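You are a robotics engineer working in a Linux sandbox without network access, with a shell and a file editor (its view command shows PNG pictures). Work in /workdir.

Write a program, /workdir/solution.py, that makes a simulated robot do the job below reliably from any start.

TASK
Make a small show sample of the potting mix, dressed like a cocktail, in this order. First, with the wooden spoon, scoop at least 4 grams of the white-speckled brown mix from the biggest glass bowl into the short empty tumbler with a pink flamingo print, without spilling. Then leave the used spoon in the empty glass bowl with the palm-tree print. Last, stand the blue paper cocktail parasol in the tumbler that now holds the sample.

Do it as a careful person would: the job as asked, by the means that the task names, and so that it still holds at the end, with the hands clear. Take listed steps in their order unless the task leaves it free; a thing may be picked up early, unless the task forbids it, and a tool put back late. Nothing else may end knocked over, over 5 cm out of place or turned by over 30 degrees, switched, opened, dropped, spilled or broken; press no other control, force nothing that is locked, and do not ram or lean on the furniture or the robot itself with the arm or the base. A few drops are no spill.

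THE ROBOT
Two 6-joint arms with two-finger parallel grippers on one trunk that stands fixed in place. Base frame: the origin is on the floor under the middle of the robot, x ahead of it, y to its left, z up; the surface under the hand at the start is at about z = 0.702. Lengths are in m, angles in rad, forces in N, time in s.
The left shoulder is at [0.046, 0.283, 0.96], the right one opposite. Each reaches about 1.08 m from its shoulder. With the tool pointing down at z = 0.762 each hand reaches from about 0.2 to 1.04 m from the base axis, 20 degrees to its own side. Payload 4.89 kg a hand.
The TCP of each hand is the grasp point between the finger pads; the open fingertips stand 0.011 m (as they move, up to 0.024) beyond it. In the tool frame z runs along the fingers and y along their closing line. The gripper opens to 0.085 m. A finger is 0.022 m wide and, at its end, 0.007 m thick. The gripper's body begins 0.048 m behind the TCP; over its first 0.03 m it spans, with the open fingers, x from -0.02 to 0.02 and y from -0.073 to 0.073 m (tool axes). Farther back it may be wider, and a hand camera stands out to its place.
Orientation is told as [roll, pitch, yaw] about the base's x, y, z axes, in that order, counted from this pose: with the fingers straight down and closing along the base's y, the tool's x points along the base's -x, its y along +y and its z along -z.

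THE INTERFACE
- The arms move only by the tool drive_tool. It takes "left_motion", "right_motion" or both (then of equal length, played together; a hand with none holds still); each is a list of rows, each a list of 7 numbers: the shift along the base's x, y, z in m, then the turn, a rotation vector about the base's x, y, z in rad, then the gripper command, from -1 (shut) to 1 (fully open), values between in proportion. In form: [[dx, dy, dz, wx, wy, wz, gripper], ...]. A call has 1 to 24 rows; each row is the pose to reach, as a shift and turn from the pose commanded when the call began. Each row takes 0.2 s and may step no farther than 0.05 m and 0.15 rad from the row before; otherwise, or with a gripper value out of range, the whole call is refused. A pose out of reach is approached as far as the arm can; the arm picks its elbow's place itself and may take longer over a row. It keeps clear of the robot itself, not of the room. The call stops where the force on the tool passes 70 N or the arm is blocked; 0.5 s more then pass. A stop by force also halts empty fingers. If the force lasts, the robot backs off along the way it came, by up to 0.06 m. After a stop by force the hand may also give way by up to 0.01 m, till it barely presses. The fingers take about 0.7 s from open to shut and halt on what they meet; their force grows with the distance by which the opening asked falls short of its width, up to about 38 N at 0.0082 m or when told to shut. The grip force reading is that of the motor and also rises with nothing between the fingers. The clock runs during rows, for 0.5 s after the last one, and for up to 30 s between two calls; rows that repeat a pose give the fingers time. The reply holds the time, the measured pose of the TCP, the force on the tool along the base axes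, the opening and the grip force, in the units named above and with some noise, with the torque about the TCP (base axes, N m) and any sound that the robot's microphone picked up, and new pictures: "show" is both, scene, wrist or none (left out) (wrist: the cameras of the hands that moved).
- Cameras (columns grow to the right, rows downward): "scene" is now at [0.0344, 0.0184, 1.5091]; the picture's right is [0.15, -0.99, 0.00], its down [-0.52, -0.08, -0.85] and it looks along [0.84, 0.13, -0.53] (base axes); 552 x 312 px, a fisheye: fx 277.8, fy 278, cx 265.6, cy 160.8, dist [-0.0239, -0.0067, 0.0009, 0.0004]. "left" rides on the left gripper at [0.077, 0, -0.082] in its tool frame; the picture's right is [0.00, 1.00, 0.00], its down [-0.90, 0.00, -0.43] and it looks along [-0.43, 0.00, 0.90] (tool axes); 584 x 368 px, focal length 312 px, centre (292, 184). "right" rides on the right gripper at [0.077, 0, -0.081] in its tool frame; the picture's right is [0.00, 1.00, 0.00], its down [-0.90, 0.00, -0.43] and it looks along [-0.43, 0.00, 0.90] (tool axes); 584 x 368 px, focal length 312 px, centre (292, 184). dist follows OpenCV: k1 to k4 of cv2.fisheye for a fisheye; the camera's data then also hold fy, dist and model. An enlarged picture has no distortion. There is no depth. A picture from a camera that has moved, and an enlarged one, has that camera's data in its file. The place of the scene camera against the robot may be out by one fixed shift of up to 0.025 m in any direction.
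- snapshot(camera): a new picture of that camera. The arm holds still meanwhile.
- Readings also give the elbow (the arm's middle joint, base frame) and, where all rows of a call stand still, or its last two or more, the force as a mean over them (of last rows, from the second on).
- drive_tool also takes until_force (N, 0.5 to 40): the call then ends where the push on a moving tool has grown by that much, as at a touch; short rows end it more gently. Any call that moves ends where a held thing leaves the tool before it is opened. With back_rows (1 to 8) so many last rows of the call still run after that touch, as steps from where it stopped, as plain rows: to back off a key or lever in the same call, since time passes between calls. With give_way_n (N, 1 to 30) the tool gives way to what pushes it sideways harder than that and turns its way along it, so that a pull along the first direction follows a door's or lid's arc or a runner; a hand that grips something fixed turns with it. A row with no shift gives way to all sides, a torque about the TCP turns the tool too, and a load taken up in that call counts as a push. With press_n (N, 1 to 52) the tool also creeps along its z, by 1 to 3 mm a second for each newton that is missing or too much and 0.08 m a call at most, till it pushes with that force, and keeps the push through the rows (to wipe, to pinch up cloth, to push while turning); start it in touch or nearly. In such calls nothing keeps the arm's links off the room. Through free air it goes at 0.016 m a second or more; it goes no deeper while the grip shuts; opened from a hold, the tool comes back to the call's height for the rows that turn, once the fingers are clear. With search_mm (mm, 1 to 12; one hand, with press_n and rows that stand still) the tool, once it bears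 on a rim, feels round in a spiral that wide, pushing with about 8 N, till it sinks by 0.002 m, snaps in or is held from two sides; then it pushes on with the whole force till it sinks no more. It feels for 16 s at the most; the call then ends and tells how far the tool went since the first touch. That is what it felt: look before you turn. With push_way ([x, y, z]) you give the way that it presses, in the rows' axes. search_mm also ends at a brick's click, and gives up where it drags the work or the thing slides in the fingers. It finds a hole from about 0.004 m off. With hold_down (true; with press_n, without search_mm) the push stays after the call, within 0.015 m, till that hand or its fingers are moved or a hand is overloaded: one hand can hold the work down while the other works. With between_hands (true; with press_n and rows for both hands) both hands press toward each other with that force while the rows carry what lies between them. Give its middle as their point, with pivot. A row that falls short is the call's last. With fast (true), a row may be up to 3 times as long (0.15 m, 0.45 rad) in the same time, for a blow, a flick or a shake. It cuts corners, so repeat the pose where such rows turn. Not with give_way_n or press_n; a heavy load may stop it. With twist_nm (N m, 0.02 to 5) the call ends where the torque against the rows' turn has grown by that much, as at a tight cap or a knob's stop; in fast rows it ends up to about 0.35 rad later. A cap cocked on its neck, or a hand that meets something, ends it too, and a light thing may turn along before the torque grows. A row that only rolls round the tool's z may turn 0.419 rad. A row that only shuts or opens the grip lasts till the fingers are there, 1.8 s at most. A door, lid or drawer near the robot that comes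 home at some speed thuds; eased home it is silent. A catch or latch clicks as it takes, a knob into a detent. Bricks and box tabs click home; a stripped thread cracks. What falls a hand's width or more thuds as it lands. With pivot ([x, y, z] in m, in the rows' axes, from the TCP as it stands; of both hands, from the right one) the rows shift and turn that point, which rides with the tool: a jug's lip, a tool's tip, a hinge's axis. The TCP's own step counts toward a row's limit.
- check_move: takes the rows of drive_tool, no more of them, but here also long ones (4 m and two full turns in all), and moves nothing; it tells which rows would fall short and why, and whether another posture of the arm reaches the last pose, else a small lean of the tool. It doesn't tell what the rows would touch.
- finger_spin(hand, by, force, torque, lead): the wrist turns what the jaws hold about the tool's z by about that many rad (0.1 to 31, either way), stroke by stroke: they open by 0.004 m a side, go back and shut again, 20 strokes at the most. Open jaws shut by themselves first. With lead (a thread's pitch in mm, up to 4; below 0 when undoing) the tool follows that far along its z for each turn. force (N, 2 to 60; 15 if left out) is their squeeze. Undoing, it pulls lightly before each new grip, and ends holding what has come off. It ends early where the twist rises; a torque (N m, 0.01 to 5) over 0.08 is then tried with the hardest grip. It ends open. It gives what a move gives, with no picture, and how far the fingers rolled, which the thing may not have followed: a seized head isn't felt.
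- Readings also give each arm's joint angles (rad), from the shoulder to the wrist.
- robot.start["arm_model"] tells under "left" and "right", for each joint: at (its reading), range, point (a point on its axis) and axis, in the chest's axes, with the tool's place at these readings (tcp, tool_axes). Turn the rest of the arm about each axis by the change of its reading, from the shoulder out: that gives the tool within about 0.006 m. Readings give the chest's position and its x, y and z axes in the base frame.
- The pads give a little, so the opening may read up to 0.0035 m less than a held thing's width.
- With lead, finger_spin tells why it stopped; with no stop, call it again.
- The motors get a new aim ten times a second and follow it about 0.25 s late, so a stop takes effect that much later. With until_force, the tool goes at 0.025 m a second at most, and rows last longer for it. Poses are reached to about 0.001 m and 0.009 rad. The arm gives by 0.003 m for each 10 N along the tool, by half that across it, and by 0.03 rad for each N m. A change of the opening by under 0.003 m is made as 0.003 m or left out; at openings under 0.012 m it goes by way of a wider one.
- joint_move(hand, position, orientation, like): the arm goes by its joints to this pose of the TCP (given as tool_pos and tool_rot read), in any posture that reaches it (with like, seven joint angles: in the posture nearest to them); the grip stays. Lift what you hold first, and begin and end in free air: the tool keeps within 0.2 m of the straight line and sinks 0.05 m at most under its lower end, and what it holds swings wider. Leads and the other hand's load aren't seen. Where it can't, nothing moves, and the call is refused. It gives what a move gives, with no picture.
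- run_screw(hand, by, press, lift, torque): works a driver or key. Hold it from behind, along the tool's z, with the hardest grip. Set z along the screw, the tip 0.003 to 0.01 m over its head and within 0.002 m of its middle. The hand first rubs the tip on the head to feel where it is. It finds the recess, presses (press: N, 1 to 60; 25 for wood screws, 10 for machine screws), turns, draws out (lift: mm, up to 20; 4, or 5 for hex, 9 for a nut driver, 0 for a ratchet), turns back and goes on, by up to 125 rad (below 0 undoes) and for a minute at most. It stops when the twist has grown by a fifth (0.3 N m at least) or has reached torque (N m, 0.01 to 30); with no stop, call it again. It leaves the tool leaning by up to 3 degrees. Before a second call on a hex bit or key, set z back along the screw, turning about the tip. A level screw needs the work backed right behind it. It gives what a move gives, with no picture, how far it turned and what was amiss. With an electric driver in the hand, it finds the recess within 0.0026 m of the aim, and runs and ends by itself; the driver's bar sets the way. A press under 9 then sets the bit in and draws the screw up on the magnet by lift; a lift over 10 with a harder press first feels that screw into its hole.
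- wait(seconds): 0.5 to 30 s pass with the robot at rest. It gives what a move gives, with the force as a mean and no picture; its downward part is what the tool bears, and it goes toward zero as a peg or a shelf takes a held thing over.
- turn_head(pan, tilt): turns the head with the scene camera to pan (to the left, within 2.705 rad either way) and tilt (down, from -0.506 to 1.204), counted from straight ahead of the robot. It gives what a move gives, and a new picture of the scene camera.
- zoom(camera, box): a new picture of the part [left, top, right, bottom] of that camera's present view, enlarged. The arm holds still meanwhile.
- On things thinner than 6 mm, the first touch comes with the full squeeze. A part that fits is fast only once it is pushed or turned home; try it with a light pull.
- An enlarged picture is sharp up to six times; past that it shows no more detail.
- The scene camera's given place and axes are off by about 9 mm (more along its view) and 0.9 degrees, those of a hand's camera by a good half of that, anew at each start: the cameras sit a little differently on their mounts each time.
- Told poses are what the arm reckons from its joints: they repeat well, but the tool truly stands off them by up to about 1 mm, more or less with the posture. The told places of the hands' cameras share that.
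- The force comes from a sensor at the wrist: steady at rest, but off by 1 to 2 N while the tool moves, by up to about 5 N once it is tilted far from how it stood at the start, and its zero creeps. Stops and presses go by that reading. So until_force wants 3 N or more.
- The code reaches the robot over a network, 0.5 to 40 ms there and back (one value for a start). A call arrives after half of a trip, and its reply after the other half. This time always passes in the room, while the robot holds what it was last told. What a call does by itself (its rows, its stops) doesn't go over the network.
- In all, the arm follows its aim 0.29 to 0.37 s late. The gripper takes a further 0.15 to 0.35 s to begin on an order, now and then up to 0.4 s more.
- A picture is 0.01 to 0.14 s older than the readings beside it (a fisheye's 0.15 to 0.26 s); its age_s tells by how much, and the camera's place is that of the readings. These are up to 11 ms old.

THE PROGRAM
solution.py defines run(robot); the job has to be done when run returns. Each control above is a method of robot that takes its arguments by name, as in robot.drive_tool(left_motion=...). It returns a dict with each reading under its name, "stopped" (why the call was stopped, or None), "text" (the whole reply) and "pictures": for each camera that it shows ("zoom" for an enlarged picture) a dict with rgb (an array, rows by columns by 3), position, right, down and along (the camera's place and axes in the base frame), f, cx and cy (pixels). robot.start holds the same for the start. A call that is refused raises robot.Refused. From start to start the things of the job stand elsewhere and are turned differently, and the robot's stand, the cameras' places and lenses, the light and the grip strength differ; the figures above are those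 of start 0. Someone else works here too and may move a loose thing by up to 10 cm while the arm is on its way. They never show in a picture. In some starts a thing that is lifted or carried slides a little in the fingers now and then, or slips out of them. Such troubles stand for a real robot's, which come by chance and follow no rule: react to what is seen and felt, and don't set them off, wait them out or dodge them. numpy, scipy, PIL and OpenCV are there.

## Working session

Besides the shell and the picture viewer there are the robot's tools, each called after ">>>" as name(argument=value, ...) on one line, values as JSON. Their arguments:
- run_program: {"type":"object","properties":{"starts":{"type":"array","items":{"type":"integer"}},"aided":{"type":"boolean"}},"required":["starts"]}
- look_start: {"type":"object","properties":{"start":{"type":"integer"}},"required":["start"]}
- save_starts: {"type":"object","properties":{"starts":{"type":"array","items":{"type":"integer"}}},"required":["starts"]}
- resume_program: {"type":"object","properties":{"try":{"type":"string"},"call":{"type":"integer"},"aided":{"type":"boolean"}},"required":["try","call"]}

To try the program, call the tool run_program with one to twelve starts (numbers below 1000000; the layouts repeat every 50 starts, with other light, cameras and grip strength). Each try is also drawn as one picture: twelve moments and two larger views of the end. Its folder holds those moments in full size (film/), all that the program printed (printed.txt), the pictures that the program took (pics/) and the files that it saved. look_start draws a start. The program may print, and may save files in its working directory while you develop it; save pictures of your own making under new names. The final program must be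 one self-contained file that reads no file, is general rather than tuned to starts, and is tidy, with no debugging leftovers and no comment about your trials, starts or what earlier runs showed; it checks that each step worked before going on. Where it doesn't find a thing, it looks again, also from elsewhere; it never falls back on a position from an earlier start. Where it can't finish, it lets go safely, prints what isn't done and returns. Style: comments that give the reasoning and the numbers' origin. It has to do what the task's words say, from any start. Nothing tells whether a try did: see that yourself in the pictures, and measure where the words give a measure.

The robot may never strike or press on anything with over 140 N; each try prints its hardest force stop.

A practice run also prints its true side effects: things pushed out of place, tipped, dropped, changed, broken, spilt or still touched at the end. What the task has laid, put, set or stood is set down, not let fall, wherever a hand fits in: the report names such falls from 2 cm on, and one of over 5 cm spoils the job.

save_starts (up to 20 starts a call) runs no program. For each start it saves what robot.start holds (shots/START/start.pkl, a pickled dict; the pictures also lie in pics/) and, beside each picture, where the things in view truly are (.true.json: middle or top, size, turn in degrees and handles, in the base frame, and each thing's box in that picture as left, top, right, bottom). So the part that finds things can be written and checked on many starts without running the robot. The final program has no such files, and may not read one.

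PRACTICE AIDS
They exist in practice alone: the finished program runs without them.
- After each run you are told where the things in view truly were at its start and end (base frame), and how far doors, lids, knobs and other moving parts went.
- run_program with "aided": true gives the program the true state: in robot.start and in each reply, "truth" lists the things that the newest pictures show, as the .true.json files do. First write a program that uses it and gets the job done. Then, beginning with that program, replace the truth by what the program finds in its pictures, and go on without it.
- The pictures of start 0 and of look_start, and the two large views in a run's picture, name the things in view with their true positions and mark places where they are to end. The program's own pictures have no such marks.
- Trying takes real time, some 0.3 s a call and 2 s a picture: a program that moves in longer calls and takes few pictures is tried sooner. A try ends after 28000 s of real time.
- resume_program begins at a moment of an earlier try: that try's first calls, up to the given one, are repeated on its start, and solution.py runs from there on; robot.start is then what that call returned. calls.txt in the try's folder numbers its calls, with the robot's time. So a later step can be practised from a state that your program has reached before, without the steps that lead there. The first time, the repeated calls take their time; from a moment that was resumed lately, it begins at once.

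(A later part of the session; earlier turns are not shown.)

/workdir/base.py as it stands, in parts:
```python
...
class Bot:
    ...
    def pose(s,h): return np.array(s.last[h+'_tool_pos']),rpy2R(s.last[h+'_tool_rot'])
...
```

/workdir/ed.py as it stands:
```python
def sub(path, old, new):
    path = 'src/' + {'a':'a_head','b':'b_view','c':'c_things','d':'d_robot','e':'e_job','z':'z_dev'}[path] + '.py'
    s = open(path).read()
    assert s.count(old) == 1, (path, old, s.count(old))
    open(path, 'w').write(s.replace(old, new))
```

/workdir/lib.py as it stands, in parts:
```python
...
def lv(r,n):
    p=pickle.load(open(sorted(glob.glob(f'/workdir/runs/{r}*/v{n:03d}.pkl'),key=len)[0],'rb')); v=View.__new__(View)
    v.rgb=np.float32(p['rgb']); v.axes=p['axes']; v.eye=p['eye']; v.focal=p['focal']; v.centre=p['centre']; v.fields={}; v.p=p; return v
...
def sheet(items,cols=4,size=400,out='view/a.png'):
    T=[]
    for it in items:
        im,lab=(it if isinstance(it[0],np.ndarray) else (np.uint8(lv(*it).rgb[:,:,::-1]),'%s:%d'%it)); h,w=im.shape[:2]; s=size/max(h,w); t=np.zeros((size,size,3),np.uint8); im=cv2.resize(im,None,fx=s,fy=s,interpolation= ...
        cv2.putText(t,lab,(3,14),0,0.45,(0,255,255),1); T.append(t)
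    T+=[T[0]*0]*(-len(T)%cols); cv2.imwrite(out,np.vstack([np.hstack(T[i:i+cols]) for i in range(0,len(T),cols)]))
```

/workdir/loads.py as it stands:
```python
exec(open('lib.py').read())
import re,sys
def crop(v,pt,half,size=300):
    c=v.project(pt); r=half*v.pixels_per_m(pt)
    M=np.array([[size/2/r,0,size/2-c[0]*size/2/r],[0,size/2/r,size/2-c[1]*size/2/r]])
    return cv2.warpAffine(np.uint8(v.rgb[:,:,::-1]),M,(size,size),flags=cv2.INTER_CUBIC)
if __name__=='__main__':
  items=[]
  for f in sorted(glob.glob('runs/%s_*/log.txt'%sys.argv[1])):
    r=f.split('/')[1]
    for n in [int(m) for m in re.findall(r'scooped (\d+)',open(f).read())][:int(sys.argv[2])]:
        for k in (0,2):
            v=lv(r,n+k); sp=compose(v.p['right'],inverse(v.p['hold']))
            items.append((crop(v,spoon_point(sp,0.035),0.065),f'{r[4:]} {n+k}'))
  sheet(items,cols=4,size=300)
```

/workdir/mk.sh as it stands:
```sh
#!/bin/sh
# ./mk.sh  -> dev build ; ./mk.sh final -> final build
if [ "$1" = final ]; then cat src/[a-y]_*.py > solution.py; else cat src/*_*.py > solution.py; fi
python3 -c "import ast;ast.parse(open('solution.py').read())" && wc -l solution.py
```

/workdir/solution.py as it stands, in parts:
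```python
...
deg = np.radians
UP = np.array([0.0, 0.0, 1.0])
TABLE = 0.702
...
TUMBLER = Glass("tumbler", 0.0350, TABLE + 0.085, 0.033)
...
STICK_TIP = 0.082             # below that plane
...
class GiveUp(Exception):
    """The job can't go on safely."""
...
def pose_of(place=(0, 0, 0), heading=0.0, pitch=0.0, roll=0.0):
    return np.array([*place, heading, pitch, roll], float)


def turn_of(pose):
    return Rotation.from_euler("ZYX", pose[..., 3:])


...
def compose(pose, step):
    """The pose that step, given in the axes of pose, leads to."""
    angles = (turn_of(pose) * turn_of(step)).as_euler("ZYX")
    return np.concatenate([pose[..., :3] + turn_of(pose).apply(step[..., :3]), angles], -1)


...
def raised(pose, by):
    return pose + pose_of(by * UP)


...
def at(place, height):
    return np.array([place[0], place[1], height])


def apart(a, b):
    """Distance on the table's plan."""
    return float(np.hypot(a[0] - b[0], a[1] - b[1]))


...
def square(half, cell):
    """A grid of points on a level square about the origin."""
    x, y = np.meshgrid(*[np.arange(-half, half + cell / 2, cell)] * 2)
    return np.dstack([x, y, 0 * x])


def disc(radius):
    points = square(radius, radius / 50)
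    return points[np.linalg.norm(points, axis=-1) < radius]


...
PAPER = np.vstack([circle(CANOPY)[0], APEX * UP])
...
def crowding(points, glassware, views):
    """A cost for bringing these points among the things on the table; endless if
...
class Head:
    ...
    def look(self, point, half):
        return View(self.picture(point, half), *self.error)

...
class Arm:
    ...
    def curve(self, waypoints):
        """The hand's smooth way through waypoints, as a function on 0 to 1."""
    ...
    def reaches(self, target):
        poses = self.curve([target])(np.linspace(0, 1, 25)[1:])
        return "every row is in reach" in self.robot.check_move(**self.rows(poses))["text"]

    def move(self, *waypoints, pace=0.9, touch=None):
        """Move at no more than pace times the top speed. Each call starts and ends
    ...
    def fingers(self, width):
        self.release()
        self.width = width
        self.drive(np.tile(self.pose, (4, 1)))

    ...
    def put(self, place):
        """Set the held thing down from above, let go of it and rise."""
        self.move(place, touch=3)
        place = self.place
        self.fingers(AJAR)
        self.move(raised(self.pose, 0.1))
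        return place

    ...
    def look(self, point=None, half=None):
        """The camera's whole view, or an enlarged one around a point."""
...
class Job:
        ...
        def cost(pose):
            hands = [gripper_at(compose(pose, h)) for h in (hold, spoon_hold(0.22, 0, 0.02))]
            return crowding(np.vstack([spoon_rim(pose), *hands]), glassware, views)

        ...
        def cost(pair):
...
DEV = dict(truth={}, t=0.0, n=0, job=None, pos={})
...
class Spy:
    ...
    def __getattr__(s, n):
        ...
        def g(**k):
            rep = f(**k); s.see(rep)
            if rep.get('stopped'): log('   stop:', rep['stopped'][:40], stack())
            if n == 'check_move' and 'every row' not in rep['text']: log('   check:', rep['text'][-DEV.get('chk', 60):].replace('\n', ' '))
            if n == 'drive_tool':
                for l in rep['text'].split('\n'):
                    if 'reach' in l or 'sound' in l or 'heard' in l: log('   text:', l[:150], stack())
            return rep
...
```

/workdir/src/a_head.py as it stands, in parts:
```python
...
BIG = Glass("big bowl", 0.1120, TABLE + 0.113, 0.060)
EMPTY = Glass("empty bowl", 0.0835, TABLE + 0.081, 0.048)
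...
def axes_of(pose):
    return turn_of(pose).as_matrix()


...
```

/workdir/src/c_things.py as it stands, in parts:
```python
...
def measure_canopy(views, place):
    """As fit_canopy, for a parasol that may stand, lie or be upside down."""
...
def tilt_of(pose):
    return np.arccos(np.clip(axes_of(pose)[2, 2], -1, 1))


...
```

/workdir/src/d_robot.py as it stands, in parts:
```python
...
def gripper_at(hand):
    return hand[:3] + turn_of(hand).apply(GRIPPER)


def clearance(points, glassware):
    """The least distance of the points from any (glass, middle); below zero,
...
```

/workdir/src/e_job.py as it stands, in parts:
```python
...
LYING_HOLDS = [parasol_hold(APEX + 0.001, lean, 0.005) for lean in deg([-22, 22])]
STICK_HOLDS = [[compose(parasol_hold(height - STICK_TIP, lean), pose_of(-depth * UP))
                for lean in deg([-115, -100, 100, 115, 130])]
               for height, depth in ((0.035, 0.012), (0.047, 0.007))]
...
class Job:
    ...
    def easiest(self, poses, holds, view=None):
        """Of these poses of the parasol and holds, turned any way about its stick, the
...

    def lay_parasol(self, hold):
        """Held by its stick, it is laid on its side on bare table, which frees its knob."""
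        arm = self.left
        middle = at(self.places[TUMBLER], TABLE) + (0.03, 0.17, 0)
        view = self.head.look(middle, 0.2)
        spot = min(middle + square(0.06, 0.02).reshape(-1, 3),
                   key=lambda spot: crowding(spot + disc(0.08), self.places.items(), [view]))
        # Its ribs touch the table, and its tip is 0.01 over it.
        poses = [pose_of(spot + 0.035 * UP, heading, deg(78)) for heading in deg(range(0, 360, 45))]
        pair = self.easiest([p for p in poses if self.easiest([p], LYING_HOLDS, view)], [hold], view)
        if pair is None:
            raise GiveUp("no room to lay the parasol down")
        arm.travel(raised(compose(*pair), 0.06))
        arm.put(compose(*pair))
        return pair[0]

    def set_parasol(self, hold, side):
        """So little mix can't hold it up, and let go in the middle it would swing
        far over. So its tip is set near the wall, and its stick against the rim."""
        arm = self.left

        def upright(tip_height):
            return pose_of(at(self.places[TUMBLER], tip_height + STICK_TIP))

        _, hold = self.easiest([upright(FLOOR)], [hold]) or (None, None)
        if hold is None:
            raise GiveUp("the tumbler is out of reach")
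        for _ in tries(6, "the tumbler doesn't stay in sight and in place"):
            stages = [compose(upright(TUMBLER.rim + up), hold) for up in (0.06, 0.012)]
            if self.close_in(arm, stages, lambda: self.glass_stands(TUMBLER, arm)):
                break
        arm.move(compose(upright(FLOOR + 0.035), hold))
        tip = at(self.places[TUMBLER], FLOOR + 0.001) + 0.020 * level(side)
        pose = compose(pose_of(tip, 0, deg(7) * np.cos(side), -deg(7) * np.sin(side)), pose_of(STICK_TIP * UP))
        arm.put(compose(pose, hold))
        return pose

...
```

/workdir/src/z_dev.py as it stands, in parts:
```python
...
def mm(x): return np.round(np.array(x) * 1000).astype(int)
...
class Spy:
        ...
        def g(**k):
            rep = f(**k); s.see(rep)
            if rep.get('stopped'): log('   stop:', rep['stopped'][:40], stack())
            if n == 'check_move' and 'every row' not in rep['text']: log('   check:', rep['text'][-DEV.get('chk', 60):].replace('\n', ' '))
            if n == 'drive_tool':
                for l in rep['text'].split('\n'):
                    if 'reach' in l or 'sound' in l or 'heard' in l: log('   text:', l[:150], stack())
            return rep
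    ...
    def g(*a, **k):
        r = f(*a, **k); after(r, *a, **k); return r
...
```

```bash
cd /workdir && python3 - <<'EOF'
from ed import sub
sub('d', '''    def reaches(self, target):
        poses = self.curve([target])(np.linspace(0, 1, 25)[1:])
''', '''    def reaches(self, *waypoints):
        poses = self.curve(waypoints)(np.linspace(0, 1, 25)[1:])
''')
sub('d', '''    def travel(self, target, pace=0.9, height=0.97):
        """Up, across and down. The height clears the plant beside the bowls. Up
        there, the lower pitch keeps the wrist nearer, which spares reach."""
        over = [pose_of(at(p, height), p[3], min(p[4], target[4]), p[5])
                for p in (self.place, target) if p[2] < height - 0.01]
        self.move(*(over if apart(self.place, target) > 0.03 else []), target, pace=pace)
''', '''    def route(self, target, height=0.97):
        """Waypoints up, across and down. The height clears the plant beside the
        bowls. Up there, the lower pitch keeps the wrist nearer, which spares reach."""
        over = [pose_of(at(p, height), p[3], min(p[4], target[4]), p[5])
                for p in (self.place, target) if p[2] < height - 0.01]
        return [*over, target] if apart(self.place, target) > 0.03 else [target]

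    def travel(self, target, pace=0.9):
        self.move(*self.route(target), pace=pace)
''')
sub('d', "self.travel(raised(self.taken_at, 0.1), pace=0.6, height=1.07)", "self.move(*self.route(raised(self.taken_at, 0.1), height=1.07), pace=0.6)")
sub('e', '''        turned = [compose(pose_of(heading=turn), hold) for hold in holds for turn in deg(range(0, 360, 15))]
        free = [pair for pair in sorted(itertools.product(poses, turned), key=cost)[:30] if cost(pair) < np.inf]
        return next((pair for pair in free if all(arm.reaches(raised(compose(*pair), up)) for up in (0.1, 0))), None)
''', '''        def in_reach(hand):
            """Both from above and along the fingers."""
            return all(arm.reaches(*arm.route(near), hand)
                       for near in (raised(hand, 0.1), compose(hand, pose_of(0.11 * UP))))

        turned = [compose(pose_of(heading=turn), hold) for hold in holds for turn in deg(range(0, 360, 15))]
        best = sorted(itertools.product(poses, turned), key=cost)[:30]
        return next((pair for pair in best if cost(pair) < np.inf and in_reach(compose(*pair))), None)
''')
sub('e', '''                if miss < 0.001:
                    return pose
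''', '''                if miss < 0.001:
                    # No part of it can lie below the table.
                    lowest = turn_of(pose).apply([*PAPER, -STICK_TIP * UP])[:, 2].min()
                    return raised(pose, max(0, TABLE - pose[2] - lowest))
''')
EOF
./mk.sh; (echo "FIRST=True; GLASS=(0.871,0.119); SHARES=[0.9,0.8,0.7,0.6,0.5,0.4]"; cat exp_drop2.py) >> solution.py
```

```text
1453 solution.py
```

>>> resume_program(try="046_start113", call=392, aided=true)

```text
start 113: the program ran to its end; ended at 535 s after 110 calls; force stops 0; side effects: parasol is still touched; parasol was dropped, not set down; picture: runs/050_start113/film.png
truly, at the start (base frame, m): wooden spoon middle [0.495, -0.165, 0.71], turned 88.0 degrees; big palm-print bowl middle [0.85, -0.106, 0.758], turned -90.0 degrees; flamingo tumbler middle [0.287, -0.025, 0.745], turned -120.0 degrees; medium palm-print bowl middle [0.625, -0.175, 0.742], turned -85.0 degrees; paper cocktail parasol middle [0.871, 0.119, 0.83], turned -85.0 degrees; potted climbing plant middle [0.74, -0.37, 0.815], turned -90.0 degrees; flour scoop middle [0.515, 0.13, 0.723], turned -86.0 degrees; small flamingo bowl middle [0.66, 0.195, 0.738], turned -35.0 degrees; small palm-print bowl middle [0.675, 0.025, 0.738], turned -70.0 degrees; small nursery pot middle [0.545, -0.42, 0.744], turned -90.0 degrees; plain glass tumbler middle [0.565, 0.325, 0.745], turned -20.0 degrees; spotted paper straw middle [0.892, 0.115, 0.825], turned -88.0 degrees; palm-print tumbler middle [0.69, 0.335, 0.745], turned 0.0 degrees; tall flamingo glass middle [0.879, 0.12, 0.782], turned -90.0 degrees; potted tradescantia middle [0.859, 0.259, 0.863], turned -90.0 degrees
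truly, at the end (base frame, m): wooden spoon middle [0.53, -0.248, 0.789], turned 10.0 degrees; big palm-print bowl middle [0.85, -0.106, 0.758], turned -90.0 degrees; flamingo tumbler middle [0.287, -0.025, 0.745], turned -120.0 degrees; medium palm-print bowl middle [0.606, -0.234, 0.742], turned -85.0 degrees; paper cocktail parasol middle [0.292, 0.086, 0.861], turned 19.0 degrees; flour scoop middle [0.515, 0.13, 0.723], turned -86.0 degrees; left table drawer middle [0.405, 0.007, 0.597], slid to 0.0 (shut 0.0, open 0.3); plain glass tumbler middle [0.565, 0.325, 0.745], turned -20.0 degrees; small nursery pot middle [0.545, -0.42, 0.744], turned -90.0 degrees; small flamingo bowl middle [0.66, 0.195, 0.738], turned -35.0 degrees; small palm-print bowl middle [0.675, 0.025, 0.738], turned -70.0 degrees
truly, parts that move: left table drawer slides from 0 (shut) to 300 (open) mm: 0 at the start, 0 to 0 on the way, 0 at the end
 stand_parasol
    pose = self.lay_parasol(hold)
  File "solution.py", line 1302, in lay_parasol
    raise GiveUp("no room to lay the parasol down")
<run_path>.GiveUp: no room to lay the parasol down
```

```bash
cd /workdir && grep -v "track" runs/050_start113/log.txt | cut -c1-200 | tail -75 | head -68
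```

```text
532.1    check: ol turned by [-0.244, -0.017, 0.07] rad about the base axes)
532.1    check: ool turned by [0.122, 0.14, -0.192] rad about the base axes)
532.1    check: ol turned by [0.227, 0.087, -0.105] rad about the base axes)
532.1    check: tool turned by [0.175, 0.14, -0.14] rad about the base axes)
532.1    check: ool turned by [0.122, 0.14, -0.192] rad about the base axes)
532.1    check: l turned by [-0.262, 0.087, -0.436] rad about the base axes)
532.1    check: tool turned by [0.175, 0.14, -0.14] rad about the base axes)
532.1   easiest 2 None
532.1    check: 0.035 rad; no clear posture reaches the last pose from here)
532.1    check: ol turned by [0.035, 0.349, -0.384] rad about the base axes)
532.1    check: ol turned by [0.209, 0.314, -0.367] rad about the base axes)
532.1    check: 0.035 rad; no clear posture reaches the last pose from here)
532.1    check: 0.105 rad; no clear posture reaches the last pose from here)
532.1    check: 0.017 rad; no clear posture reaches the last pose from here)
532.1    check: 0.175 rad; no clear posture reaches the last pose from here)
532.1    check: 0.052 rad; no clear posture reaches the last pose from here)
532.1    check: 0.087 rad; no clear posture reaches the last pose from here)
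532.1    check: 0.105 rad; no clear posture reaches the last pose from here)
532.1    check: 0.105 rad; no clear posture reaches the last pose from here)
532.1    check:  0.14 rad; no clear posture reaches the last pose from here)
532.1    check: 0.244 rad; no clear posture reaches the last pose from here)
532.1   easiest 2 None
532.1    check: 0.157 rad; no clear posture reaches the last pose from here)
532.1    check: 0.017 rad; no clear posture reaches the last pose from here)
532.1    check:  0.07 rad; no clear posture reaches the last pose from here)
532.1    check: 0.105 rad; no clear posture reaches the last pose from here)
532.1    check: 2.513 rad; no clear posture reaches the last pose from here)
532.1    check: d 0.0 rad; no clear posture reaches the last pose from here)
532.1    check: 0.122 rad; no clear posture reaches the last pose from here)
532.1    check: 2.601 rad; no clear posture reaches the last pose from here)
532.1    check: d 0.0 rad; no clear posture reaches the last pose from here)
532.1    check: 0.087 rad; no clear posture reaches the last pose from here)
532.1    check: 0.017 rad; no clear posture reaches the last pose from here)
532.1    check: 0.209 rad; no clear posture reaches the last pose from here)
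532.1    check: d 0.0 rad; no clear posture reaches the last pose from here)
532.1   easiest 2 None
532.1    check: ol turned by [-0.035, 0.349, 0.384] rad about the base axes)
532.1    check: ol turned by [-0.279, 0.367, 0.262] rad about the base axes)
532.1    check: ool turned by [0.105, 0.105, 0.209] rad about the base axes)
532.1    check: ol turned by [-0.209, 0.314, 0.367] rad about the base axes)
532.1    check: ool turned by [0.105, 0.105, 0.209] rad about the base axes)
532.1    check: ol turned by [-0.122, 0.244, 0.436] rad about the base axes)
532.1    check: tool turned by [0.052, 0.14, 0.209] rad about the base axes)
532.1    check: tool turned by [0.052, 0.14, 0.209] rad about the base axes)
532.1    check: ol turned by [-0.244, 0.454, 0.087] rad about the base axes)
532.1    check: ool turned by [0.035, 0.367, 0.367] rad about the base axes)
532.1    check: ol turned by [-0.052, 0.436, 0.297] rad about the base axes)
532.1    check: ol turned by [-0.052, 0.436, 0.297] rad about the base axes)
532.1    check: d 0.0 rad; no clear posture reaches the last pose from here)
532.1    check: 0.227 rad; no clear posture reaches the last pose from here)
532.1   easiest 2 None
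532.1   easiest 2 (array([-3, -3, 36]), array([-37.5,  34.3,  56.8]))
532.1   easiest 2 (array([-4, -1, 36]), array([-21.5,  53. ,  24.8]))
532.1    check: 0.122 rad; another posture of the arm reaches the last pose)
532.1    check: 0.087 rad; another posture of the arm reaches the last pose)
532.1    check: l turned by [-0.332, 0.262, -0.314] rad about the base axes)
532.1    check: ol turned by [0.035, 0.209, -0.157] rad about the base axes)
532.1    check: ol turned by [0.052, 0.471, -0.227] rad about the base axes)
532.1    check: ol turned by [-0.017, 0.209, 0.157] rad about the base axes)
532.1    check: tool turned by [-0.367, 0.367, 0.0] rad about the base axes)
532.1    check: he tool turned by [0.0, 0.524, 0.0] rad about the base axes)
532.1    check: ol turned by [0.052, 0.506, -0.122] rad about the base axes)
532.1    check: ool turned by [0.035, 0.506, -0.14] rad about the base axes)
532.1    check: ool turned by [-0.035, 0.506, 0.14] rad about the base axes)
532.1    check: ol turned by [-0.052, 0.506, 0.122] rad about the base axes)
532.1   easiest 1 None
Traceback (most recent call last):
  File "solution.py", line 1467, in run
```

```bash
cd /workdir && python3 - <<'EOF'
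from ed import sub
s=open('src/e_job.py').read()
a=s.index('    def lay_parasol'); b=s.index('    def set_parasol')
sub('e', s[a:b], '''    def lay_parasol(self, hold):
        """Held by its stick, it is laid on its side on bare table, so that its knob
        can be taken. About 0.42 ahead, the hand has room to lean either way."""
        arm = self.left
        middle = at((0.42, self.places[TUMBLER][1] + 0.2), TABLE)
        view = self.head.look(middle, 0.2)

        def cost(spot):
            return crowding(spot + disc(0.08), self.places.items(), [view]) + apart(spot, middle)

        for spot in sorted(middle + square(0.06, 0.03).reshape(-1, 3), key=cost)[:8]:
            # Its ribs touch the table, and its tip is 0.01 over it.
            poses = [pose_of(spot + 0.035 * UP, heading, deg(78)) for heading in deg(range(0, 360, 45))]
            pair = self.easiest([p for p in poses if self.easiest([p], LYING_HOLDS, view)], [hold], view)
            if pair is not None:
                arm.travel(raised(compose(*pair), 0.1))
                arm.put(compose(*pair))
                return pair[0]
        raise GiveUp("no room to lay the parasol down")

''')
sub('z', "if n == 'check_move' and", "if DEV.get('chk') and n == 'check_move' and")
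EOF
./mk.sh; (echo "FIRST=True; GLASS=(0.871,0.119); SHARES=[0.9,0.8,0.7,0.6,0.5,0.4]"; cat exp_drop2.py) >> solution.py
```

```text
1457 solution.py
```

>>> resume_program(try="046_start113", call=392, aided=true)

```text
start 113: the program ran to its end; ended at 1489 s after 1207 calls; force stops 0; side effects: parasol was dropped, not set down; picture: runs/051_start113/film.png
truly, at the start (base frame, m): wooden spoon middle [0.495, -0.165, 0.71], turned 88.0 degrees; big palm-print bowl middle [0.85, -0.106, 0.758], turned -90.0 degrees; flamingo tumbler middle [0.287, -0.025, 0.745], turned -120.0 degrees; medium palm-print bowl middle [0.625, -0.175, 0.742], turned -85.0 degrees; paper cocktail parasol middle [0.871, 0.119, 0.83], turned -85.0 degrees; potted climbing plant middle [0.74, -0.37, 0.815], turned -90.0 degrees; flour scoop middle [0.515, 0.13, 0.723], turned -86.0 degrees; small flamingo bowl middle [0.66, 0.195, 0.738], turned -35.0 degrees; small palm-print bowl middle [0.675, 0.025, 0.738], turned -70.0 degrees; small nursery pot middle [0.545, -0.42, 0.744], turned -90.0 degrees; plain glass tumbler middle [0.565, 0.325, 0.745], turned -20.0 degrees; spotted paper straw middle [0.892, 0.115, 0.825], turned -88.0 degrees; palm-print tumbler middle [0.69, 0.335, 0.745], turned 0.0 degrees; tall flamingo glass middle [0.879, 0.12, 0.782], turned -90.0 degrees; potted tradescantia middle [0.859, 0.259, 0.863], turned -90.0 degrees
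truly, at the end (base frame, m): wooden spoon middle [0.53, -0.248, 0.789], turned 10.0 degrees; big palm-print bowl middle [0.85, -0.106, 0.758], turned -90.0 degrees; flamingo tumbler middle [0.287, -0.025, 0.745], turned -121.0 degrees; medium palm-print bowl middle [0.606, -0.234, 0.742], turned -85.0 degrees; paper cocktail parasol middle [0.263, -0.039, 0.761], turned 0.0 degrees; small nursery pot middle [0.545, -0.42, 0.744], turned -90.0 degrees; plain glass tumbler middle [0.565, 0.325, 0.745], turned -20.0 degrees
truly, parts that move: left table drawer slides from 0 (shut) to 300 (open) mm: 0 at the start, 0 to 0 on the way, 0 at the end
ok ([0.263, -0.04, 0.761], 7)
dropped 0.9 ([0.374, 0.012, 0.72], 70) ok 7 120
dropped 0.8 ([0.456, 0.014, 0.72], 70) ok 9 239
dropped 0.7 ([0.492, 0.046, 0.746], 150) ok 9 176
dropped 0.6 ([0.622, 0.051, 0.76], 27) ok 7 141
dropped 0.5 ([0.644, 0.057, 0.763], 29) ok 7 39
dropped 0.4 ([0.725, 0.085, 0.75], 15) ok 8 39
```

```bash
cd /workdir && grep -v "track\|check:\|canopy\|easiest" runs/051_start113/log.txt | cut -c1-150
```

```text
507.7    * MOVED paper cocktail parasol [   5   10 -135] tilt 12 
507.7    text: heard: thud 
509.8    * MOVED paper cocktail parasol [ 2  1 -4] tilt 26 
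514.6 mount left [-5  5 -2] 0.3
514.6 head True [-2 -2  5] ('big bowl', [850, -106], array([0, 0])) ('empty bowl', [606, -234], array([0, 0])) ('tumbler', [287, -25], array([0, 0]))
532.5 parasol taken True 0.0034 [2 0 1]
540.3    stop: stopped in row 2 (left hand): the force  stand_parasol>set_parasol
543.9 parasol set -150.0 [-1 -2  0]
571.1 parasol taken True 0.0034 [1 0 0]
576.1    * MOVED paper cocktail parasol [-108  -12 -181] tilt 70 
576.1    text: heard: thud 
582.2 DROPPED 0.9 ([0.374, 0.012, 0.72], 70)
599.2    stop: stopped in row 6 (left hand): the held t stand_parasol>take_parasol
614.3    stop: stopped in row 6 (left hand): the held t stand_parasol>take_parasol
634.5 parasol taken True 0.0042 [-2  0  0]
649.8    * MOVED paper cocktail parasol [  0   6 -12] tilt 70 stand_parasol>lay_parasol
674.1 parasol taken True 0.003 [-2  0  1]
691.0 parasol set -150.0 [-1 -1  0]
719.3 parasol taken True 0.0034 [0 0 1]
725.1    * MOVED paper cocktail parasol [ -84  -23 -180] tilt 70 
725.1    text: heard: thud 
731.1 DROPPED 0.8 ([0.456, 0.014, 0.72], 70)
748.0 parasol taken True 0.0034 [-3  0  0]
763.4    * MOVED paper cocktail parasol [  2   7 -14] tilt 70 stand_parasol>lay_parasol
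787.1 parasol taken True 0.003 [-1  0 -2]
794.0    stop: stopped in row 11 (left hand): the held  stand_parasol>set_parasol>close_in
810.2 parasol taken True 0.0042 [-1 -1  0]
826.6    * MOVED paper cocktail parasol [ -3   5 -11] tilt 70 stand_parasol>lay_parasol
853.5 parasol taken True 0.003 [-1 -1  0]
855.7    stop: stopped in row 8 (left hand): the held t stand_parasol>set_parasol>close_in
874.1 parasol taken False 0.0198 
885.4 parasol taken False 0.0201 
902.2 parasol taken True 0.0034 [-5 -1  0]
917.5    * MOVED paper cocktail parasol [ -1  11 -18] tilt 70 stand_parasol>lay_parasol
941.5 parasol taken True 0.003 [-1  1  0]
955.6    stop: stopped in row 2 (left hand): the force  stand_parasol>set_parasol
959.2 parasol set -150.0 [-1 -1 -1]
987.5 parasol taken True 0.0034 [1 0 0]
991.8    * MOVED tall flamingo glass [1 1 0] tilt 0 
993.7    * MOVED paper cocktail parasol [-107   -5 -158] tilt 150 
993.7    text: heard: thud 
999.7 DROPPED 0.7 ([0.492, 0.046, 0.746], 150)
1021.7    * MOVED flour scoop [-3  4  0] tilt 1 stand_parasol>take_parasol
1021.7 parasol taken True 0.0042 [-1  0 -1]
1037.2    * MOVED paper cocktail parasol [  6   8 -12] tilt 70 stand_parasol>lay_parasol
1061.0 parasol taken True 0.003 [ 0  1 -3]
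1063.8    stop: stopped in row 11 (left hand): the held  stand_parasol>set_parasol>close_in
1083.3    stop: stopped in row 1 (left hand): the force  stand_parasol>take_parasol
1089.2 parasol taken False 0.0201 
1103.9 parasol taken True 0.0034 [-6  0  0]
1120.1    * MOVED paper cocktail parasol [  1   9 -16] tilt 70 stand_parasol>lay_parasol
1147.6 parasol taken True 0.003 [ 1  1 -3]
1161.3    stop: stopped in row 2 (left hand): the force  stand_parasol>set_parasol
1164.7 parasol set -150.0 [-1 -1 -1]
1193.5 parasol taken True 0.0034 [1 0 0]
1200.2    * MOVED paper cocktail parasol [ -37  -15 -142] tilt 27 
1206.0 DROPPED 0.6 ([0.622, 0.051, 0.76], 27)
1210.1    * MOVED flamingo stirrer [ 1 -1  0] tilt 13 stand_parasol>find_parasol>measure_parasol
1222.6    stop: stopped in row 6 (left hand): the held t stand_parasol>take_parasol
1225.5    * MOVED paper cocktail parasol [-9 -2 -1] tilt 148 stand_parasol>find_parasol>measure_parasol
1252.7    stop: stopped in row 6 (left hand): the held t stand_parasol>take_parasol
1282.4 parasol taken True 0.0042 [0 1 1]
1298.2    * MOVED paper cocktail parasol [  6   7 -10] tilt 70 stand_parasol>lay_parasol
1322.2 parasol taken True 0.003 [-1  0  1]
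1336.6 parasol set -150.0 [-1 -1  0]
1364.8 parasol taken True 0.0034 [0 1 1]
1372.2    * MOVED paper cocktail parasol [ -59  -16 -132] tilt 7 
1372.2    text: heard: thud 
1373.8    * MOVED paper cocktail parasol [-7 -4 -2] tilt 19 
1377.8    * MOVED paper cocktail parasol [-6 -4 -4] tilt 29 
1377.8 DROPPED 0.5 ([0.644, 0.057, 0.763], 29)
1382.0    * MOVED flamingo stirrer [-1  0  1] tilt 13 stand_parasol>find_parasol>measure_parasol
1382.0    * MOVED spotted paper straw [0 3 0] tilt 16 stand_parasol>find_parasol>measure_parasol
1394.5 parasol taken True 0.0034 [0 0 0]
1406.9 parasol set -150.0 [-1 -1  0]
1433.8 parasol taken True 0.0034 [0 0 1]
1443.4    * MOVED paper cocktail parasol [ -48  -11 -153] tilt 15 
1443.4    text: heard: thud 
1449.4 DROPPED 0.4 ([0.725, 0.085, 0.75], 15)
1453.6    * MOVED flamingo stirrer [ 1  1 -1] tilt 14 stand_parasol>find_parasol>measure_parasol
1453.6    * MOVED spotted paper straw [1 1 0] tilt 17 stand_parasol>find_parasol>measure_parasol
1466.0 parasol taken True 0.0034 [0 1 0]
1479.1 parasol set -150.0 [-1 -1  0]
```

```bash
cd /workdir && awk '($2>543 && $2<560) || ($2>690 && $2<706)' runs/051_start113/calls.txt; cat > solution.py <<'EOF'
def run(robot):
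    robot.wait(seconds=1)
EOF
```

```text
436 543.9 s drive_tool
437 543.9 s check_move
438 546.4 s drive_tool
439 546.4 s zoom
440 546.5 s check_move
441 548.0 s drive_tool
442 548.0 s zoom
443 548.6 s zoom
444 553.9 s drive_tool
445 554.0 s zoom
446 554.0 s zoom
447 554.1 s zoom
448 554.1 s check_move
449 558.4 s drive_tool
450 558.4 s zoom
451 558.5 s check_move
605 691.0 s drive_tool
606 691.0 s check_move
607 694.7 s drive_tool
608 694.7 s zoom
609 694.7 s check_move
610 696.2 s drive_tool
611 696.2 s zoom
612 696.8 s zoom
613 702.2 s drive_tool
614 702.2 s zoom
615 702.2 s zoom
616 702.3 s zoom
617 702.4 s check_move
```

>>> resume_program(try="051_start113", call=444)

```text
start 113: the program ran to its end; ended at 555 s after 1 calls; force stops 0; side effects: none; picture: runs/052_start113/film.png
truly, at the start (base frame, m): wooden spoon middle [0.495, -0.165, 0.71], turned 88.0 degrees; big palm-print bowl middle [0.85, -0.106, 0.758], turned -90.0 degrees; flamingo tumbler middle [0.287, -0.025, 0.745], turned -120.0 degrees; medium palm-print bowl middle [0.625, -0.175, 0.742], turned -85.0 degrees; paper cocktail parasol middle [0.871, 0.119, 0.83], turned -85.0 degrees; potted climbing plant middle [0.74, -0.37, 0.815], turned -90.0 degrees; flour scoop middle [0.515, 0.13, 0.723], turned -86.0 degrees; small flamingo bowl middle [0.66, 0.195, 0.738], turned -35.0 degrees; small palm-print bowl middle [0.675, 0.025, 0.738], turned -70.0 degrees; small nursery pot middle [0.545, -0.42, 0.744], turned -90.0 degrees; plain glass tumbler middle [0.565, 0.325, 0.745], turned -20.0 degrees; spotted paper straw middle [0.892, 0.115, 0.825], turned -88.0 degrees; palm-print tumbler middle [0.69, 0.335, 0.745], turned 0.0 degrees; tall flamingo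 glass middle [0.879, 0.12, 0.782], turned -90.0 degrees; potted tradescantia middle [0.859, 0.259, 0.863], turned -90.0 degrees
truly, at the end (base frame, m): wooden spoon middle [0.53, -0.248, 0.789], turned 10.0 degrees; big palm-print bowl middle [0.85, -0.106, 0.758], turned -90.0 degrees; flamingo tumbler middle [0.287, -0.025, 0.745], turned -120.0 degrees; medium palm-print bowl middle [0.606, -0.234, 0.742], turned -85.0 degrees; paper cocktail parasol middle [0.267, -0.045, 0.76], turned -11.0 degrees; small nursery pot middle [0.545, -0.42, 0.744], turned -90.0 degrees; plain glass tumbler middle [0.565, 0.325, 0.745], turned -20.0 degrees
truly, parts that move: left table drawer slides from 0 (shut) to 300 (open) mm: 0 at the start, 0 to 0 on the way, 0 at the end
```

>>> resume_program(try="051_start113", call=613)

```text
start 113: the program ran to its end; ended at 704 s after 1 calls; force stops 0; side effects: none; picture: runs/053_start113/film.png
truly, at the start (base frame, m): wooden spoon middle [0.495, -0.165, 0.71], turned 88.0 degrees; big palm-print bowl middle [0.85, -0.106, 0.758], turned -90.0 degrees; flamingo tumbler middle [0.287, -0.025, 0.745], turned -120.0 degrees; medium palm-print bowl middle [0.625, -0.175, 0.742], turned -85.0 degrees; paper cocktail parasol middle [0.871, 0.119, 0.83], turned -85.0 degrees; potted climbing plant middle [0.74, -0.37, 0.815], turned -90.0 degrees; flour scoop middle [0.515, 0.13, 0.723], turned -86.0 degrees; small flamingo bowl middle [0.66, 0.195, 0.738], turned -35.0 degrees; small palm-print bowl middle [0.675, 0.025, 0.738], turned -70.0 degrees; small nursery pot middle [0.545, -0.42, 0.744], turned -90.0 degrees; plain glass tumbler middle [0.565, 0.325, 0.745], turned -20.0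 degrees; spotted paper straw middle [0.892, 0.115, 0.825], turned -88.0 degrees; palm-print tumbler middle [0.69, 0.335, 0.745], turned 0.0 degrees; tall flamingo glass middle [0.879, 0.12, 0.782], turned -90.0 degrees; potted tradescantia middle [0.859, 0.259, 0.863], turned -90.0 degrees
truly, at the end (base frame, m): wooden spoon middle [0.53, -0.248, 0.789], turned 10.0 degrees; big palm-print bowl middle [0.85, -0.106, 0.758], turned -90.0 degrees; flamingo tumbler middle [0.287, -0.025, 0.745], turned -120.0 degrees; medium palm-print bowl middle [0.606, -0.234, 0.742], turned -85.0 degrees; paper cocktail parasol middle [0.273, -0.041, 0.761], turned -14.0 degrees; small nursery pot middle [0.545, -0.42, 0.744], turned -90.0 degrees; plain glass tumbler middle [0.565, 0.325, 0.745], turned -20.0 degrees
truly, parts that move: left table drawer slides from 0 (shut) to 300 (open) mm: 0 at the start, 0 to 0 on the way, 0 at the end
```

```bash
cd /workdir && awk '($2>1406 && $2<1420) || ($2>1465)' runs/051_start113/calls.txt | tr '\n' ';'
```

```text
1527 1406.9 s drive_tool;1528 1406.9 s check_move;1529 1409.4 s drive_tool;1530 1409.4 s zoom;1531 1409.4 s check_move;1532 1410.9 s drive_tool;1533 1411.0 s zoom;1534 1411.5 s zoom;1535 1416.9 s drive_tool;1536 1416.9 s zoom;1537 1416.9 s zoom;1538 1417.0 s zoom;1539 1417.0 s check_move;1580 1466.0 s drive_tool;1581 1466.0 s check_move;1582 1466.0 s check_move;1583 1470.7 s drive_tool;1584 1470.8 s zoom;1585 1472.0 s drive_tool;1586 1472.0 s zoom;1587 1473.1 s drive_tool;1588 1475.8 s drive_tool;1589 1477.6 s drive_tool;1590 1479.1 s drive_tool;1591 1479.2 s check_move;1592 1481.7 s drive_tool;1593 1481.7 s zoom;1594 1481.7 s check_move;1595 1483.2 s drive_tool;1596 1483.2 s zoom;1597 1483.7 s zoom;1598 1489.1 s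 drive_tool;1599 1489.1 s zoom;
```

>>> resume_program(try="051_start113", call=1535)

```text
start 113: the program ran to its end; ended at 1375 s after 1 calls; force stops 2, the hardest at 399 N; side effects: empty tumbler was pushed out of place; scoop was pushed out of place; pressed on the robot itself with the arm or base; picture: runs/054_start113/film.png
truly, at the start (base frame, m): wooden spoon middle [0.495, -0.165, 0.71], turned 88.0 degrees; big palm-print bowl middle [0.85, -0.106, 0.758], turned -90.0 degrees; flamingo tumbler middle [0.287, -0.025, 0.745], turned -120.0 degrees; medium palm-print bowl middle [0.625, -0.175, 0.742], turned -85.0 degrees; paper cocktail parasol middle [0.871, 0.119, 0.83], turned -85.0 degrees; potted climbing plant middle [0.74, -0.37, 0.815], turned -90.0 degrees; flour scoop middle [0.515, 0.13, 0.723], turned -86.0 degrees; small flamingo bowl middle [0.66, 0.195, 0.738], turned -35.0 degrees; small palm-print bowl middle [0.675, 0.025, 0.738], turned -70.0 degrees; small nursery pot middle [0.545, -0.42, 0.744], turned -90.0 degrees; plain glass tumbler middle [0.565, 0.325, 0.745], turned -20.0 degrees; spotted paper straw middle [0.892, 0.115, 0.825], turned -88.0 degrees; palm-print tumbler middle [0.69, 0.335, 0.745], turned 0.0 degrees; tall flamingo glass middle [0.879, 0.12, 0.782], turned -90.0 degrees; potted tradescantia middle [0.859, 0.259, 0.863], turned -90.0 degrees
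truly, at the end (base frame, m): wooden spoon middle [0.53, -0.248, 0.789], turned 10.0 degrees; big palm-print bowl middle [0.85, -0.106, 0.758], turned -90.0 degrees; flamingo tumbler middle [0.24, 0.041, 0.745], turned -84.0 degrees; medium palm-print bowl middle [0.606, -0.234, 0.742], turned -85.0 degrees; paper cocktail parasol middle [0.243, 0.026, 0.756], turned 4.0 degrees; small nursery pot middle [0.545, -0.42, 0.744], turned -90.0 degrees; kitchen scale tare button middle [0.499, -0.68, 0.721], slid to -0.0 (shut 0.0, open 0.002); kitchen scale middle [0.585, -0.625, 0.711], turned -90.0 degrees; potted climbing plant middle [0.74, -0.37, 0.815], turned -90.0 degrees
truly, parts that move: left table drawer slides from 0 (shut) to 300 (open) mm: 0 at the start, 0 to 0 on the way, 0 at the end; kitchen scale tare button slides from 0 (shut) to 2 (open) mm: -0 at the start, -0 to -0 on the way, -0 at the end
```

```bash
cd /workdir && tail -2 runs/046_start102/calls.txt; python3 - <<'EOF'
from ed import sub
sub('e', """            # Its ribs touch the table, and its tip is 0.01 over it.
            poses = [pose_of(spot + 0.035 * UP, heading, deg(78)) for heading in deg(range(0, 360, 45))]
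""", """            # Its ribs touch the table, and its tip is 0.01 over it.
            poses = [pose_of(spot + 0.032 * UP, heading, deg(75)) for heading in deg(range(0, 360, 45))]
""")
EOF
./mk.sh; (echo "FIRST=False; GLASS=(0.971,0.119); SHARES=[0.95,0.9,0.85,0.8,0.75,0.7,0.65,0.6]"; cat exp_drop2.py) >> solution.py
```

```text
182 234.1 s zoom
183 239.1 s drive_tool
1457 solution.py
```

>>> resume_program(try="046_start102", call=183, aided=true)

```text
start 102: the program ran to its end; ended at 659 s after 500 calls; force stops 0; side effects: parasol was dropped, not set down; picture: runs/055_start102/film.png
truly, at the start (base frame, m): wooden spoon middle [0.595, -0.165, 0.71], turned 88.0 degrees; big palm-print bowl middle [0.95, -0.106, 0.758], turned -90.0 degrees; flamingo tumbler middle [0.448, 0.01, 0.745], turned -57.0 degrees; medium palm-print bowl middle [0.725, -0.175, 0.742], turned -85.0 degrees; paper cocktail parasol middle [0.971, 0.119, 0.83], turned -85.0 degrees; small flamingo bowl middle [0.76, 0.195, 0.738], turned -35.0 degrees; plain glass tumbler middle [0.665, 0.325, 0.745], turned -20.0 degrees; flour scoop middle [0.615, 0.13, 0.723], turned -86.0 degrees; palm-print tumbler middle [0.79, 0.335, 0.745], turned 0.0 degrees; small nursery pot middle [0.645, -0.42, 0.744], turned -90.0 degrees; small palm-print bowl middle [0.775, 0.025, 0.738], turned -70.0 degrees; flamingo stirrer middle [0.988, 0.129, 0.808], turned -89.0 degrees; potted climbing plant middle [0.84, -0.37, 0.815], turned -90.0 degrees; potted tradescantia middle [0.959, 0.258, 0.863], turned -90.0 degrees
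truly, at the end (base frame, m): wooden spoon middle [0.651, -0.195, 0.789], turned 14.0 degrees; big palm-print bowl middle [0.95, -0.106, 0.758], turned -90.0 degrees; flamingo tumbler middle [0.448, 0.009, 0.745], turned -58.0 degrees; medium palm-print bowl middle [0.725, -0.175, 0.742], turned -85.0 degrees; paper cocktail parasol middle [0.483, 0.044, 0.746], turned 154.0 degrees; flour scoop middle [0.626, 0.13, 0.723], turned -84.0 degrees; left table drawer middle [0.505, 0.007, 0.597], slid to 0.0 (shut 0.0, open 0.3); small palm-print bowl middle [0.775, 0.025, 0.738], turned -70.0 degrees
truly, parts that move: left table drawer slides from 0 (shut) to 300 (open) mm: 0 at the start, 0 to 0 on the way, 0 at the end; right table drawer slides from 0 (shut) to 300 (open) mm: 0 at the start, 0 to 0 on the way, 0 at the end
dropped 0.95 ([0.523, 0.029, 0.721], 69) ok 11 83
dropped 0.9 ([0.525, 0.03, 0.72], 70) ok 9 83
dropped 0.85 ([0.615, 0.039, 0.745], 148) ok 10 88
dropped 0.8 ([0.483, 0.044, 0.746], 149)    ~~~~~^^^^^^^^^^^^^^^^^^^^^^^^^^^^^^^^^^^^^^^^^^^^^^^^^^^^^^^^
  File "solution.py", line 859, in tries
    raise GiveUp(trouble)
<run_path>.GiveUp: the parasol doesn't come to stand in the tumbler
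```

```bash
cd /workdir && grep -v "track\|check:" runs/055_start102/log.txt | awk '!/canopy/ || $1>590' | cut -c1-130 | head -80
```

```text
246.8 mount left [ 1 -4  6] 0.1
246.8 head True [ 8 -7  9] ('big bowl', [950, -106], array([0, 0])) ('empty bowl', [725, -175], array([0, 0])) ('tumbler', [448, 1
253.5   easiest 1 (array([ 0,  0, 35]), array([-1.3, -9.2,  8.2]))
264.4 parasol taken True 0.0037 [0 1 0]
269.2    * MOVED paper cocktail parasol [ -89  -15 -182] tilt 69 
269.2    text: heard: thud 
275.1 DROPPED 0.95 ([0.523, 0.029, 0.721], 69)
280.7   easiest 2 None
280.7   easiest 5 None
280.7   easiest 5 (array([  0, -17, -38]), array([ 4.8, 31. ,  9.3]))
291.9 parasol taken True 0.0041 [ 0 -3  1]
291.9   easiest 2 (array([-4,  1, 36]), array([-22. ,  50.2, -23. ]))
291.9   easiest 2 (array([-4,  2, 36]), array([  5.9,  42.7, -41.1]))
291.9   easiest 2 (array([-4,  1, 36]), array([ 68. ,  50.2, -23. ]))
291.9   easiest 2 None
291.9   easiest 2 None
291.9   easiest 2 (array([-4,  1, 36]), array([ 23. , -50.2,  23. ]))
291.9   easiest 2 (array([-4, -1, 36]), array([-68. ,  50.2,  23. ]))
291.9   easiest 2 (array([-4, -2, 36]), array([-5.9, 42.7, 41.1]))
291.9   easiest 1 (array([-17,   0, -38]), array([90., 25.,  0.]))
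308.0    * MOVED paper cocktail parasol [ 6  5 -8] tilt 70 stand_parasol>lay_parasol
319.1   easiest 2 (array([-2,  4, 36]), array([-68. ,  46.5,  15.6]))
331.6 parasol taken True 0.0033 [-1  1  0]
331.6   easiest 1 (array([-4,  0, 36]), array([  0., -22.,   0.]))
348.0 parasol set -150.0 [-1  0 -1]
364.7   easiest 1 (array([ 0,  0, 35]), array([ 0. , -8.4,  7.6]))
375.5 parasol taken True 0.0037 [-1  0  0]
380.6    * MOVED paper cocktail parasol [-114  -20 -184] tilt 70 
380.6    text: heard: thud 
386.5 DROPPED 0.9 ([0.525, 0.03, 0.72], 70)
392.2   easiest 2 None
392.2   easiest 5 None
392.2   easiest 5 (array([-17,   0, -38]), array([ 4.9, 29.9,  1.7]))
403.8 parasol taken True 0.0041 [-3  0 -1]
403.8   easiest 2 (array([-4,  1, 36]), array([-22. ,  50.2, -23. ]))
403.8   easiest 2 (array([-4,  2, 36]), array([  5.9,  42.7, -41.1]))
403.8   easiest 2 (array([-4,  1, 36]), array([ 68. ,  50.2, -23. ]))
403.8   easiest 2 None
403.8   easiest 2 None
403.8   easiest 2 (array([-4,  1, 36]), array([ 23. , -50.2,  23. ]))
403.8   easiest 2 (array([-4, -1, 36]), array([-68. ,  50.2,  23. ]))
403.8   easiest 2 (array([-4, -2, 36]), array([-5.9, 42.7, 41.1]))
403.8   easiest 1 (array([-17,   0, -38]), array([90., 25.,  0.]))
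419.6    * MOVED paper cocktail parasol [ 0  3 -8] tilt 70 stand_parasol>lay_parasol
430.7   easiest 2 (array([-4, -1, 36]), array([-70. ,  45.2,  20.1]))
443.0 parasol taken True 0.0033 [ 0 -1  0]
443.0   easiest 1 (array([-4,  0, 36]), array([  0., -22.,   0.]))
459.6 parasol set -150.0 [-1 -1 -1]
476.3   easiest 1 (array([ 0,  0, 35]), array([-0. , -7.8,  7.2]))
487.4 parasol taken True 0.0037 [-1 -1  0]
492.8    * MOVED paper cocktail parasol [ -50  -16 -158] tilt 148 
498.7 DROPPED 0.85 ([0.615, 0.039, 0.745], 148)
504.6   easiest 5 (array([  5,  -8, -55]), array([-25.2, -19.9,  -3. ]))
516.0    * MOVED flour scoop [11  0  0] tilt 21 stand_parasol>take_parasol
516.0 parasol taken True 0.0041 [-1  2  1]
516.0   easiest 2 (array([-4,  0, 36]), array([ 0., 53.,  0.]))
516.0   easiest 2 (array([-4,  2, 36]), array([  5.9,  42.7, -41.1]))
516.0   easiest 2 (array([-4,  1, 36]), array([ 68. ,  50.2, -23. ]))
516.0   easiest 2 None
516.0   easiest 2 None
516.0   easiest 2 (array([-4,  1, 36]), array([ 23. , -50.2,  23. ]))
516.0   easiest 2 (array([-4, -1, 36]), array([-68. ,  50.2,  23. ]))
516.0   easiest 2 (array([-4, -1, 36]), array([-23. ,  50.2,  23. ]))
516.0   easiest 1 (array([ -9,   0, -55]), array([90., 55.,  0.]))
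533.4    stop: stopped in row 4 (left hand): the force  stand_parasol>lay_parasol
535.2    * MOVED paper cocktail parasol [-3  3 -5] tilt 70 stand_parasol>lay_parasol
546.8   easiest 2 (array([-4, -1, 36]), array([-71.7,  45.1,  21.6]))
559.1 parasol taken True 0.0033 [-1  0  0]
559.1   easiest 1 (array([-4,  0, 36]), array([  0., -22.,   0.]))
575.9 parasol set -150.0 [-1  0 -1]
592.6   canopy 92 2 [419  -5 790] 168.6 10 miss 0.3 [ 1  2 63]
592.6   canopy 92 2 [419  -5 790] 11.4 10 miss 0.3 [ 1 -2  1]
592.6   easiest 1 (array([ 0,  0, 35]), array([ 0. , -8.3,  7.8]))
595.9   canopy 93 1 [419  -6 793] 11.4 10 miss 0.3 [ 2 -2 -1]
595.9   canopy 93 1 [419  -6 793] 11.4 10 miss 0.3 [ 2 -2 -1]
597.0   canopy 94 1 [419  -6 792] 11.4 10 miss 0.3 [ 2 -2 -1]
597.0   canopy 94 2 [419  -5 791] 10.8 10 miss 0.1 [0 0 0]
598.2   canopy 95 1 [419  -5 791] 10.8 10 miss 0.1 [0 0 1]
598.2   canopy 95 3 [419  -5 791] 10.6 10 miss 0.1 [0 0 0]
603.5 parasol taken True 0.0037 [1 0 0]
```

```bash
cd /workdir && grep -v "track\|check:" runs/055_start102/log.txt | awk '$1>604' | cut -c1-130 | head -12; python3 - <<'EOF'
exec(open('loads.py').read().split("if __name__")[0])
import os
n=len(glob.glob('runs/055_start102/v*.pkl'))
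vs=[lv('055_start102',k) for k in (n-2,n-1,n)]
for v in vs: print(v.p['stack'])
pose,miss=measure_canopy(vs[:2],np.array([.483,.044,.72])); print(pose[:3],np.degrees(tilt_of(pose)),axes_of(pose)[:,2],miss)
v=vs[2]
pl=[(g,v.p['places'][g.name]) for g in (BIG,EMPTY,TUMBLER)]
for name,holds in (('s0',STICK_HOLDS[0]),('s1',STICK_HOLDS[1])):
    for i,h in enumerate(holds):
        rows=[]
        for turn in deg(range(0,360,15)):
            hand=compose(pose,compose(pose_of(heading=turn),h)); P=gripper_at(hand)
            rows.append((-mm(clearance(P,pl)),np.degrees(tilt_of(hand)),np.degrees(hand[3]),mm(P[:,2].min()-TABLE)))
        rows.sort(); print(name,i,np.round(rows[:3]).tolist())
sheet([('055_start102',n-2),('055_start102',n-1)],cols=2,size=500)
EOF
```

```text
609.0    * MOVED paper cocktail parasol [-208  -17 -157] tilt 149 
614.9 DROPPED 0.8 ([0.483, 0.044, 0.746], 149)
620.4   canopy 100 2 [500  44 714] 149.6 149 miss 0.3 [ 1  1 -4]
620.4   canopy 100 2 [500  44 715] 30.4 149 miss 0.3 [ 1 -1 68]
620.4   easiest 5 None
620.4   easiest 5 None
620.4 parasol taken False 0.0851 
624.1   canopy 103 2 [500  44 715] 29.1 149 miss 0.2 [ 0  0 67]
624.1   canopy 103 2 [500  44 715] 150.9 149 miss 0.2 [ 0  0 -3]
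624.1   easiest 5 None
624.1   easiest 5 None
624.1 parasol taken False 0.0851 
stand_parasol>take_parasol
stand_parasol>find_parasol>measure_parasol
stand_parasol>find_parasol>measure_parasol
[0.5   0.044 0.715] 150.50819258426185 [ 0.492 -0.017 -0.87 ] 0.00036914473609256956
s0 0 [[7.0, 48.0, 22.0, 31.0], [7.0, 42.0, 14.0, 32.0], [7.0, 37.0, 7.0, 35.0]]
s0 1 [[6.0, 61.0, 10.0, 32.0], [7.0, 68.0, 13.0, 31.0], [7.0, 56.0, 6.0, 33.0]]
s0 2 [[6.0, 61.0, -170.0, 9.0], [7.0, 68.0, -167.0, -3.0], [7.0, 56.0, -174.0, 18.0]]
s0 3 [[7.0, 48.0, -158.0, 31.0], [7.0, 42.0, -166.0, 32.0], [7.0, 37.0, -173.0, 35.0]]
s0 4 [[7.0, 35.0, -150.0, 31.0], [7.0, 76.0, 72.0, -23.0], [7.0, 28.0, -160.0, 33.0]]
s1 0 [[1.0, 48.0, 22.0, 24.0], [1.0, 55.0, 29.0, 22.0], [4.0, 42.0, 14.0, 26.0]]
s1 1 [[-0.0, 61.0, 10.0, 24.0], [-0.0, 68.0, 13.0, 22.0], [3.0, 56.0, 6.0, 25.0]]
s1 2 [[-0.0, 61.0, -170.0, 1.0], [-0.0, 68.0, -167.0, -12.0], [3.0, 56.0, -174.0, 11.0]]
s1 3 [[1.0, 48.0, -158.0, 24.0], [1.0, 55.0, -151.0, 18.0], [4.0, 42.0, -166.0, 26.0]]
s1 4 [[1.0, 35.0, -150.0, 25.0], [2.0, 42.0, -141.0, 23.0], [4.0, 28.0, -160.0, 27.0]]
```

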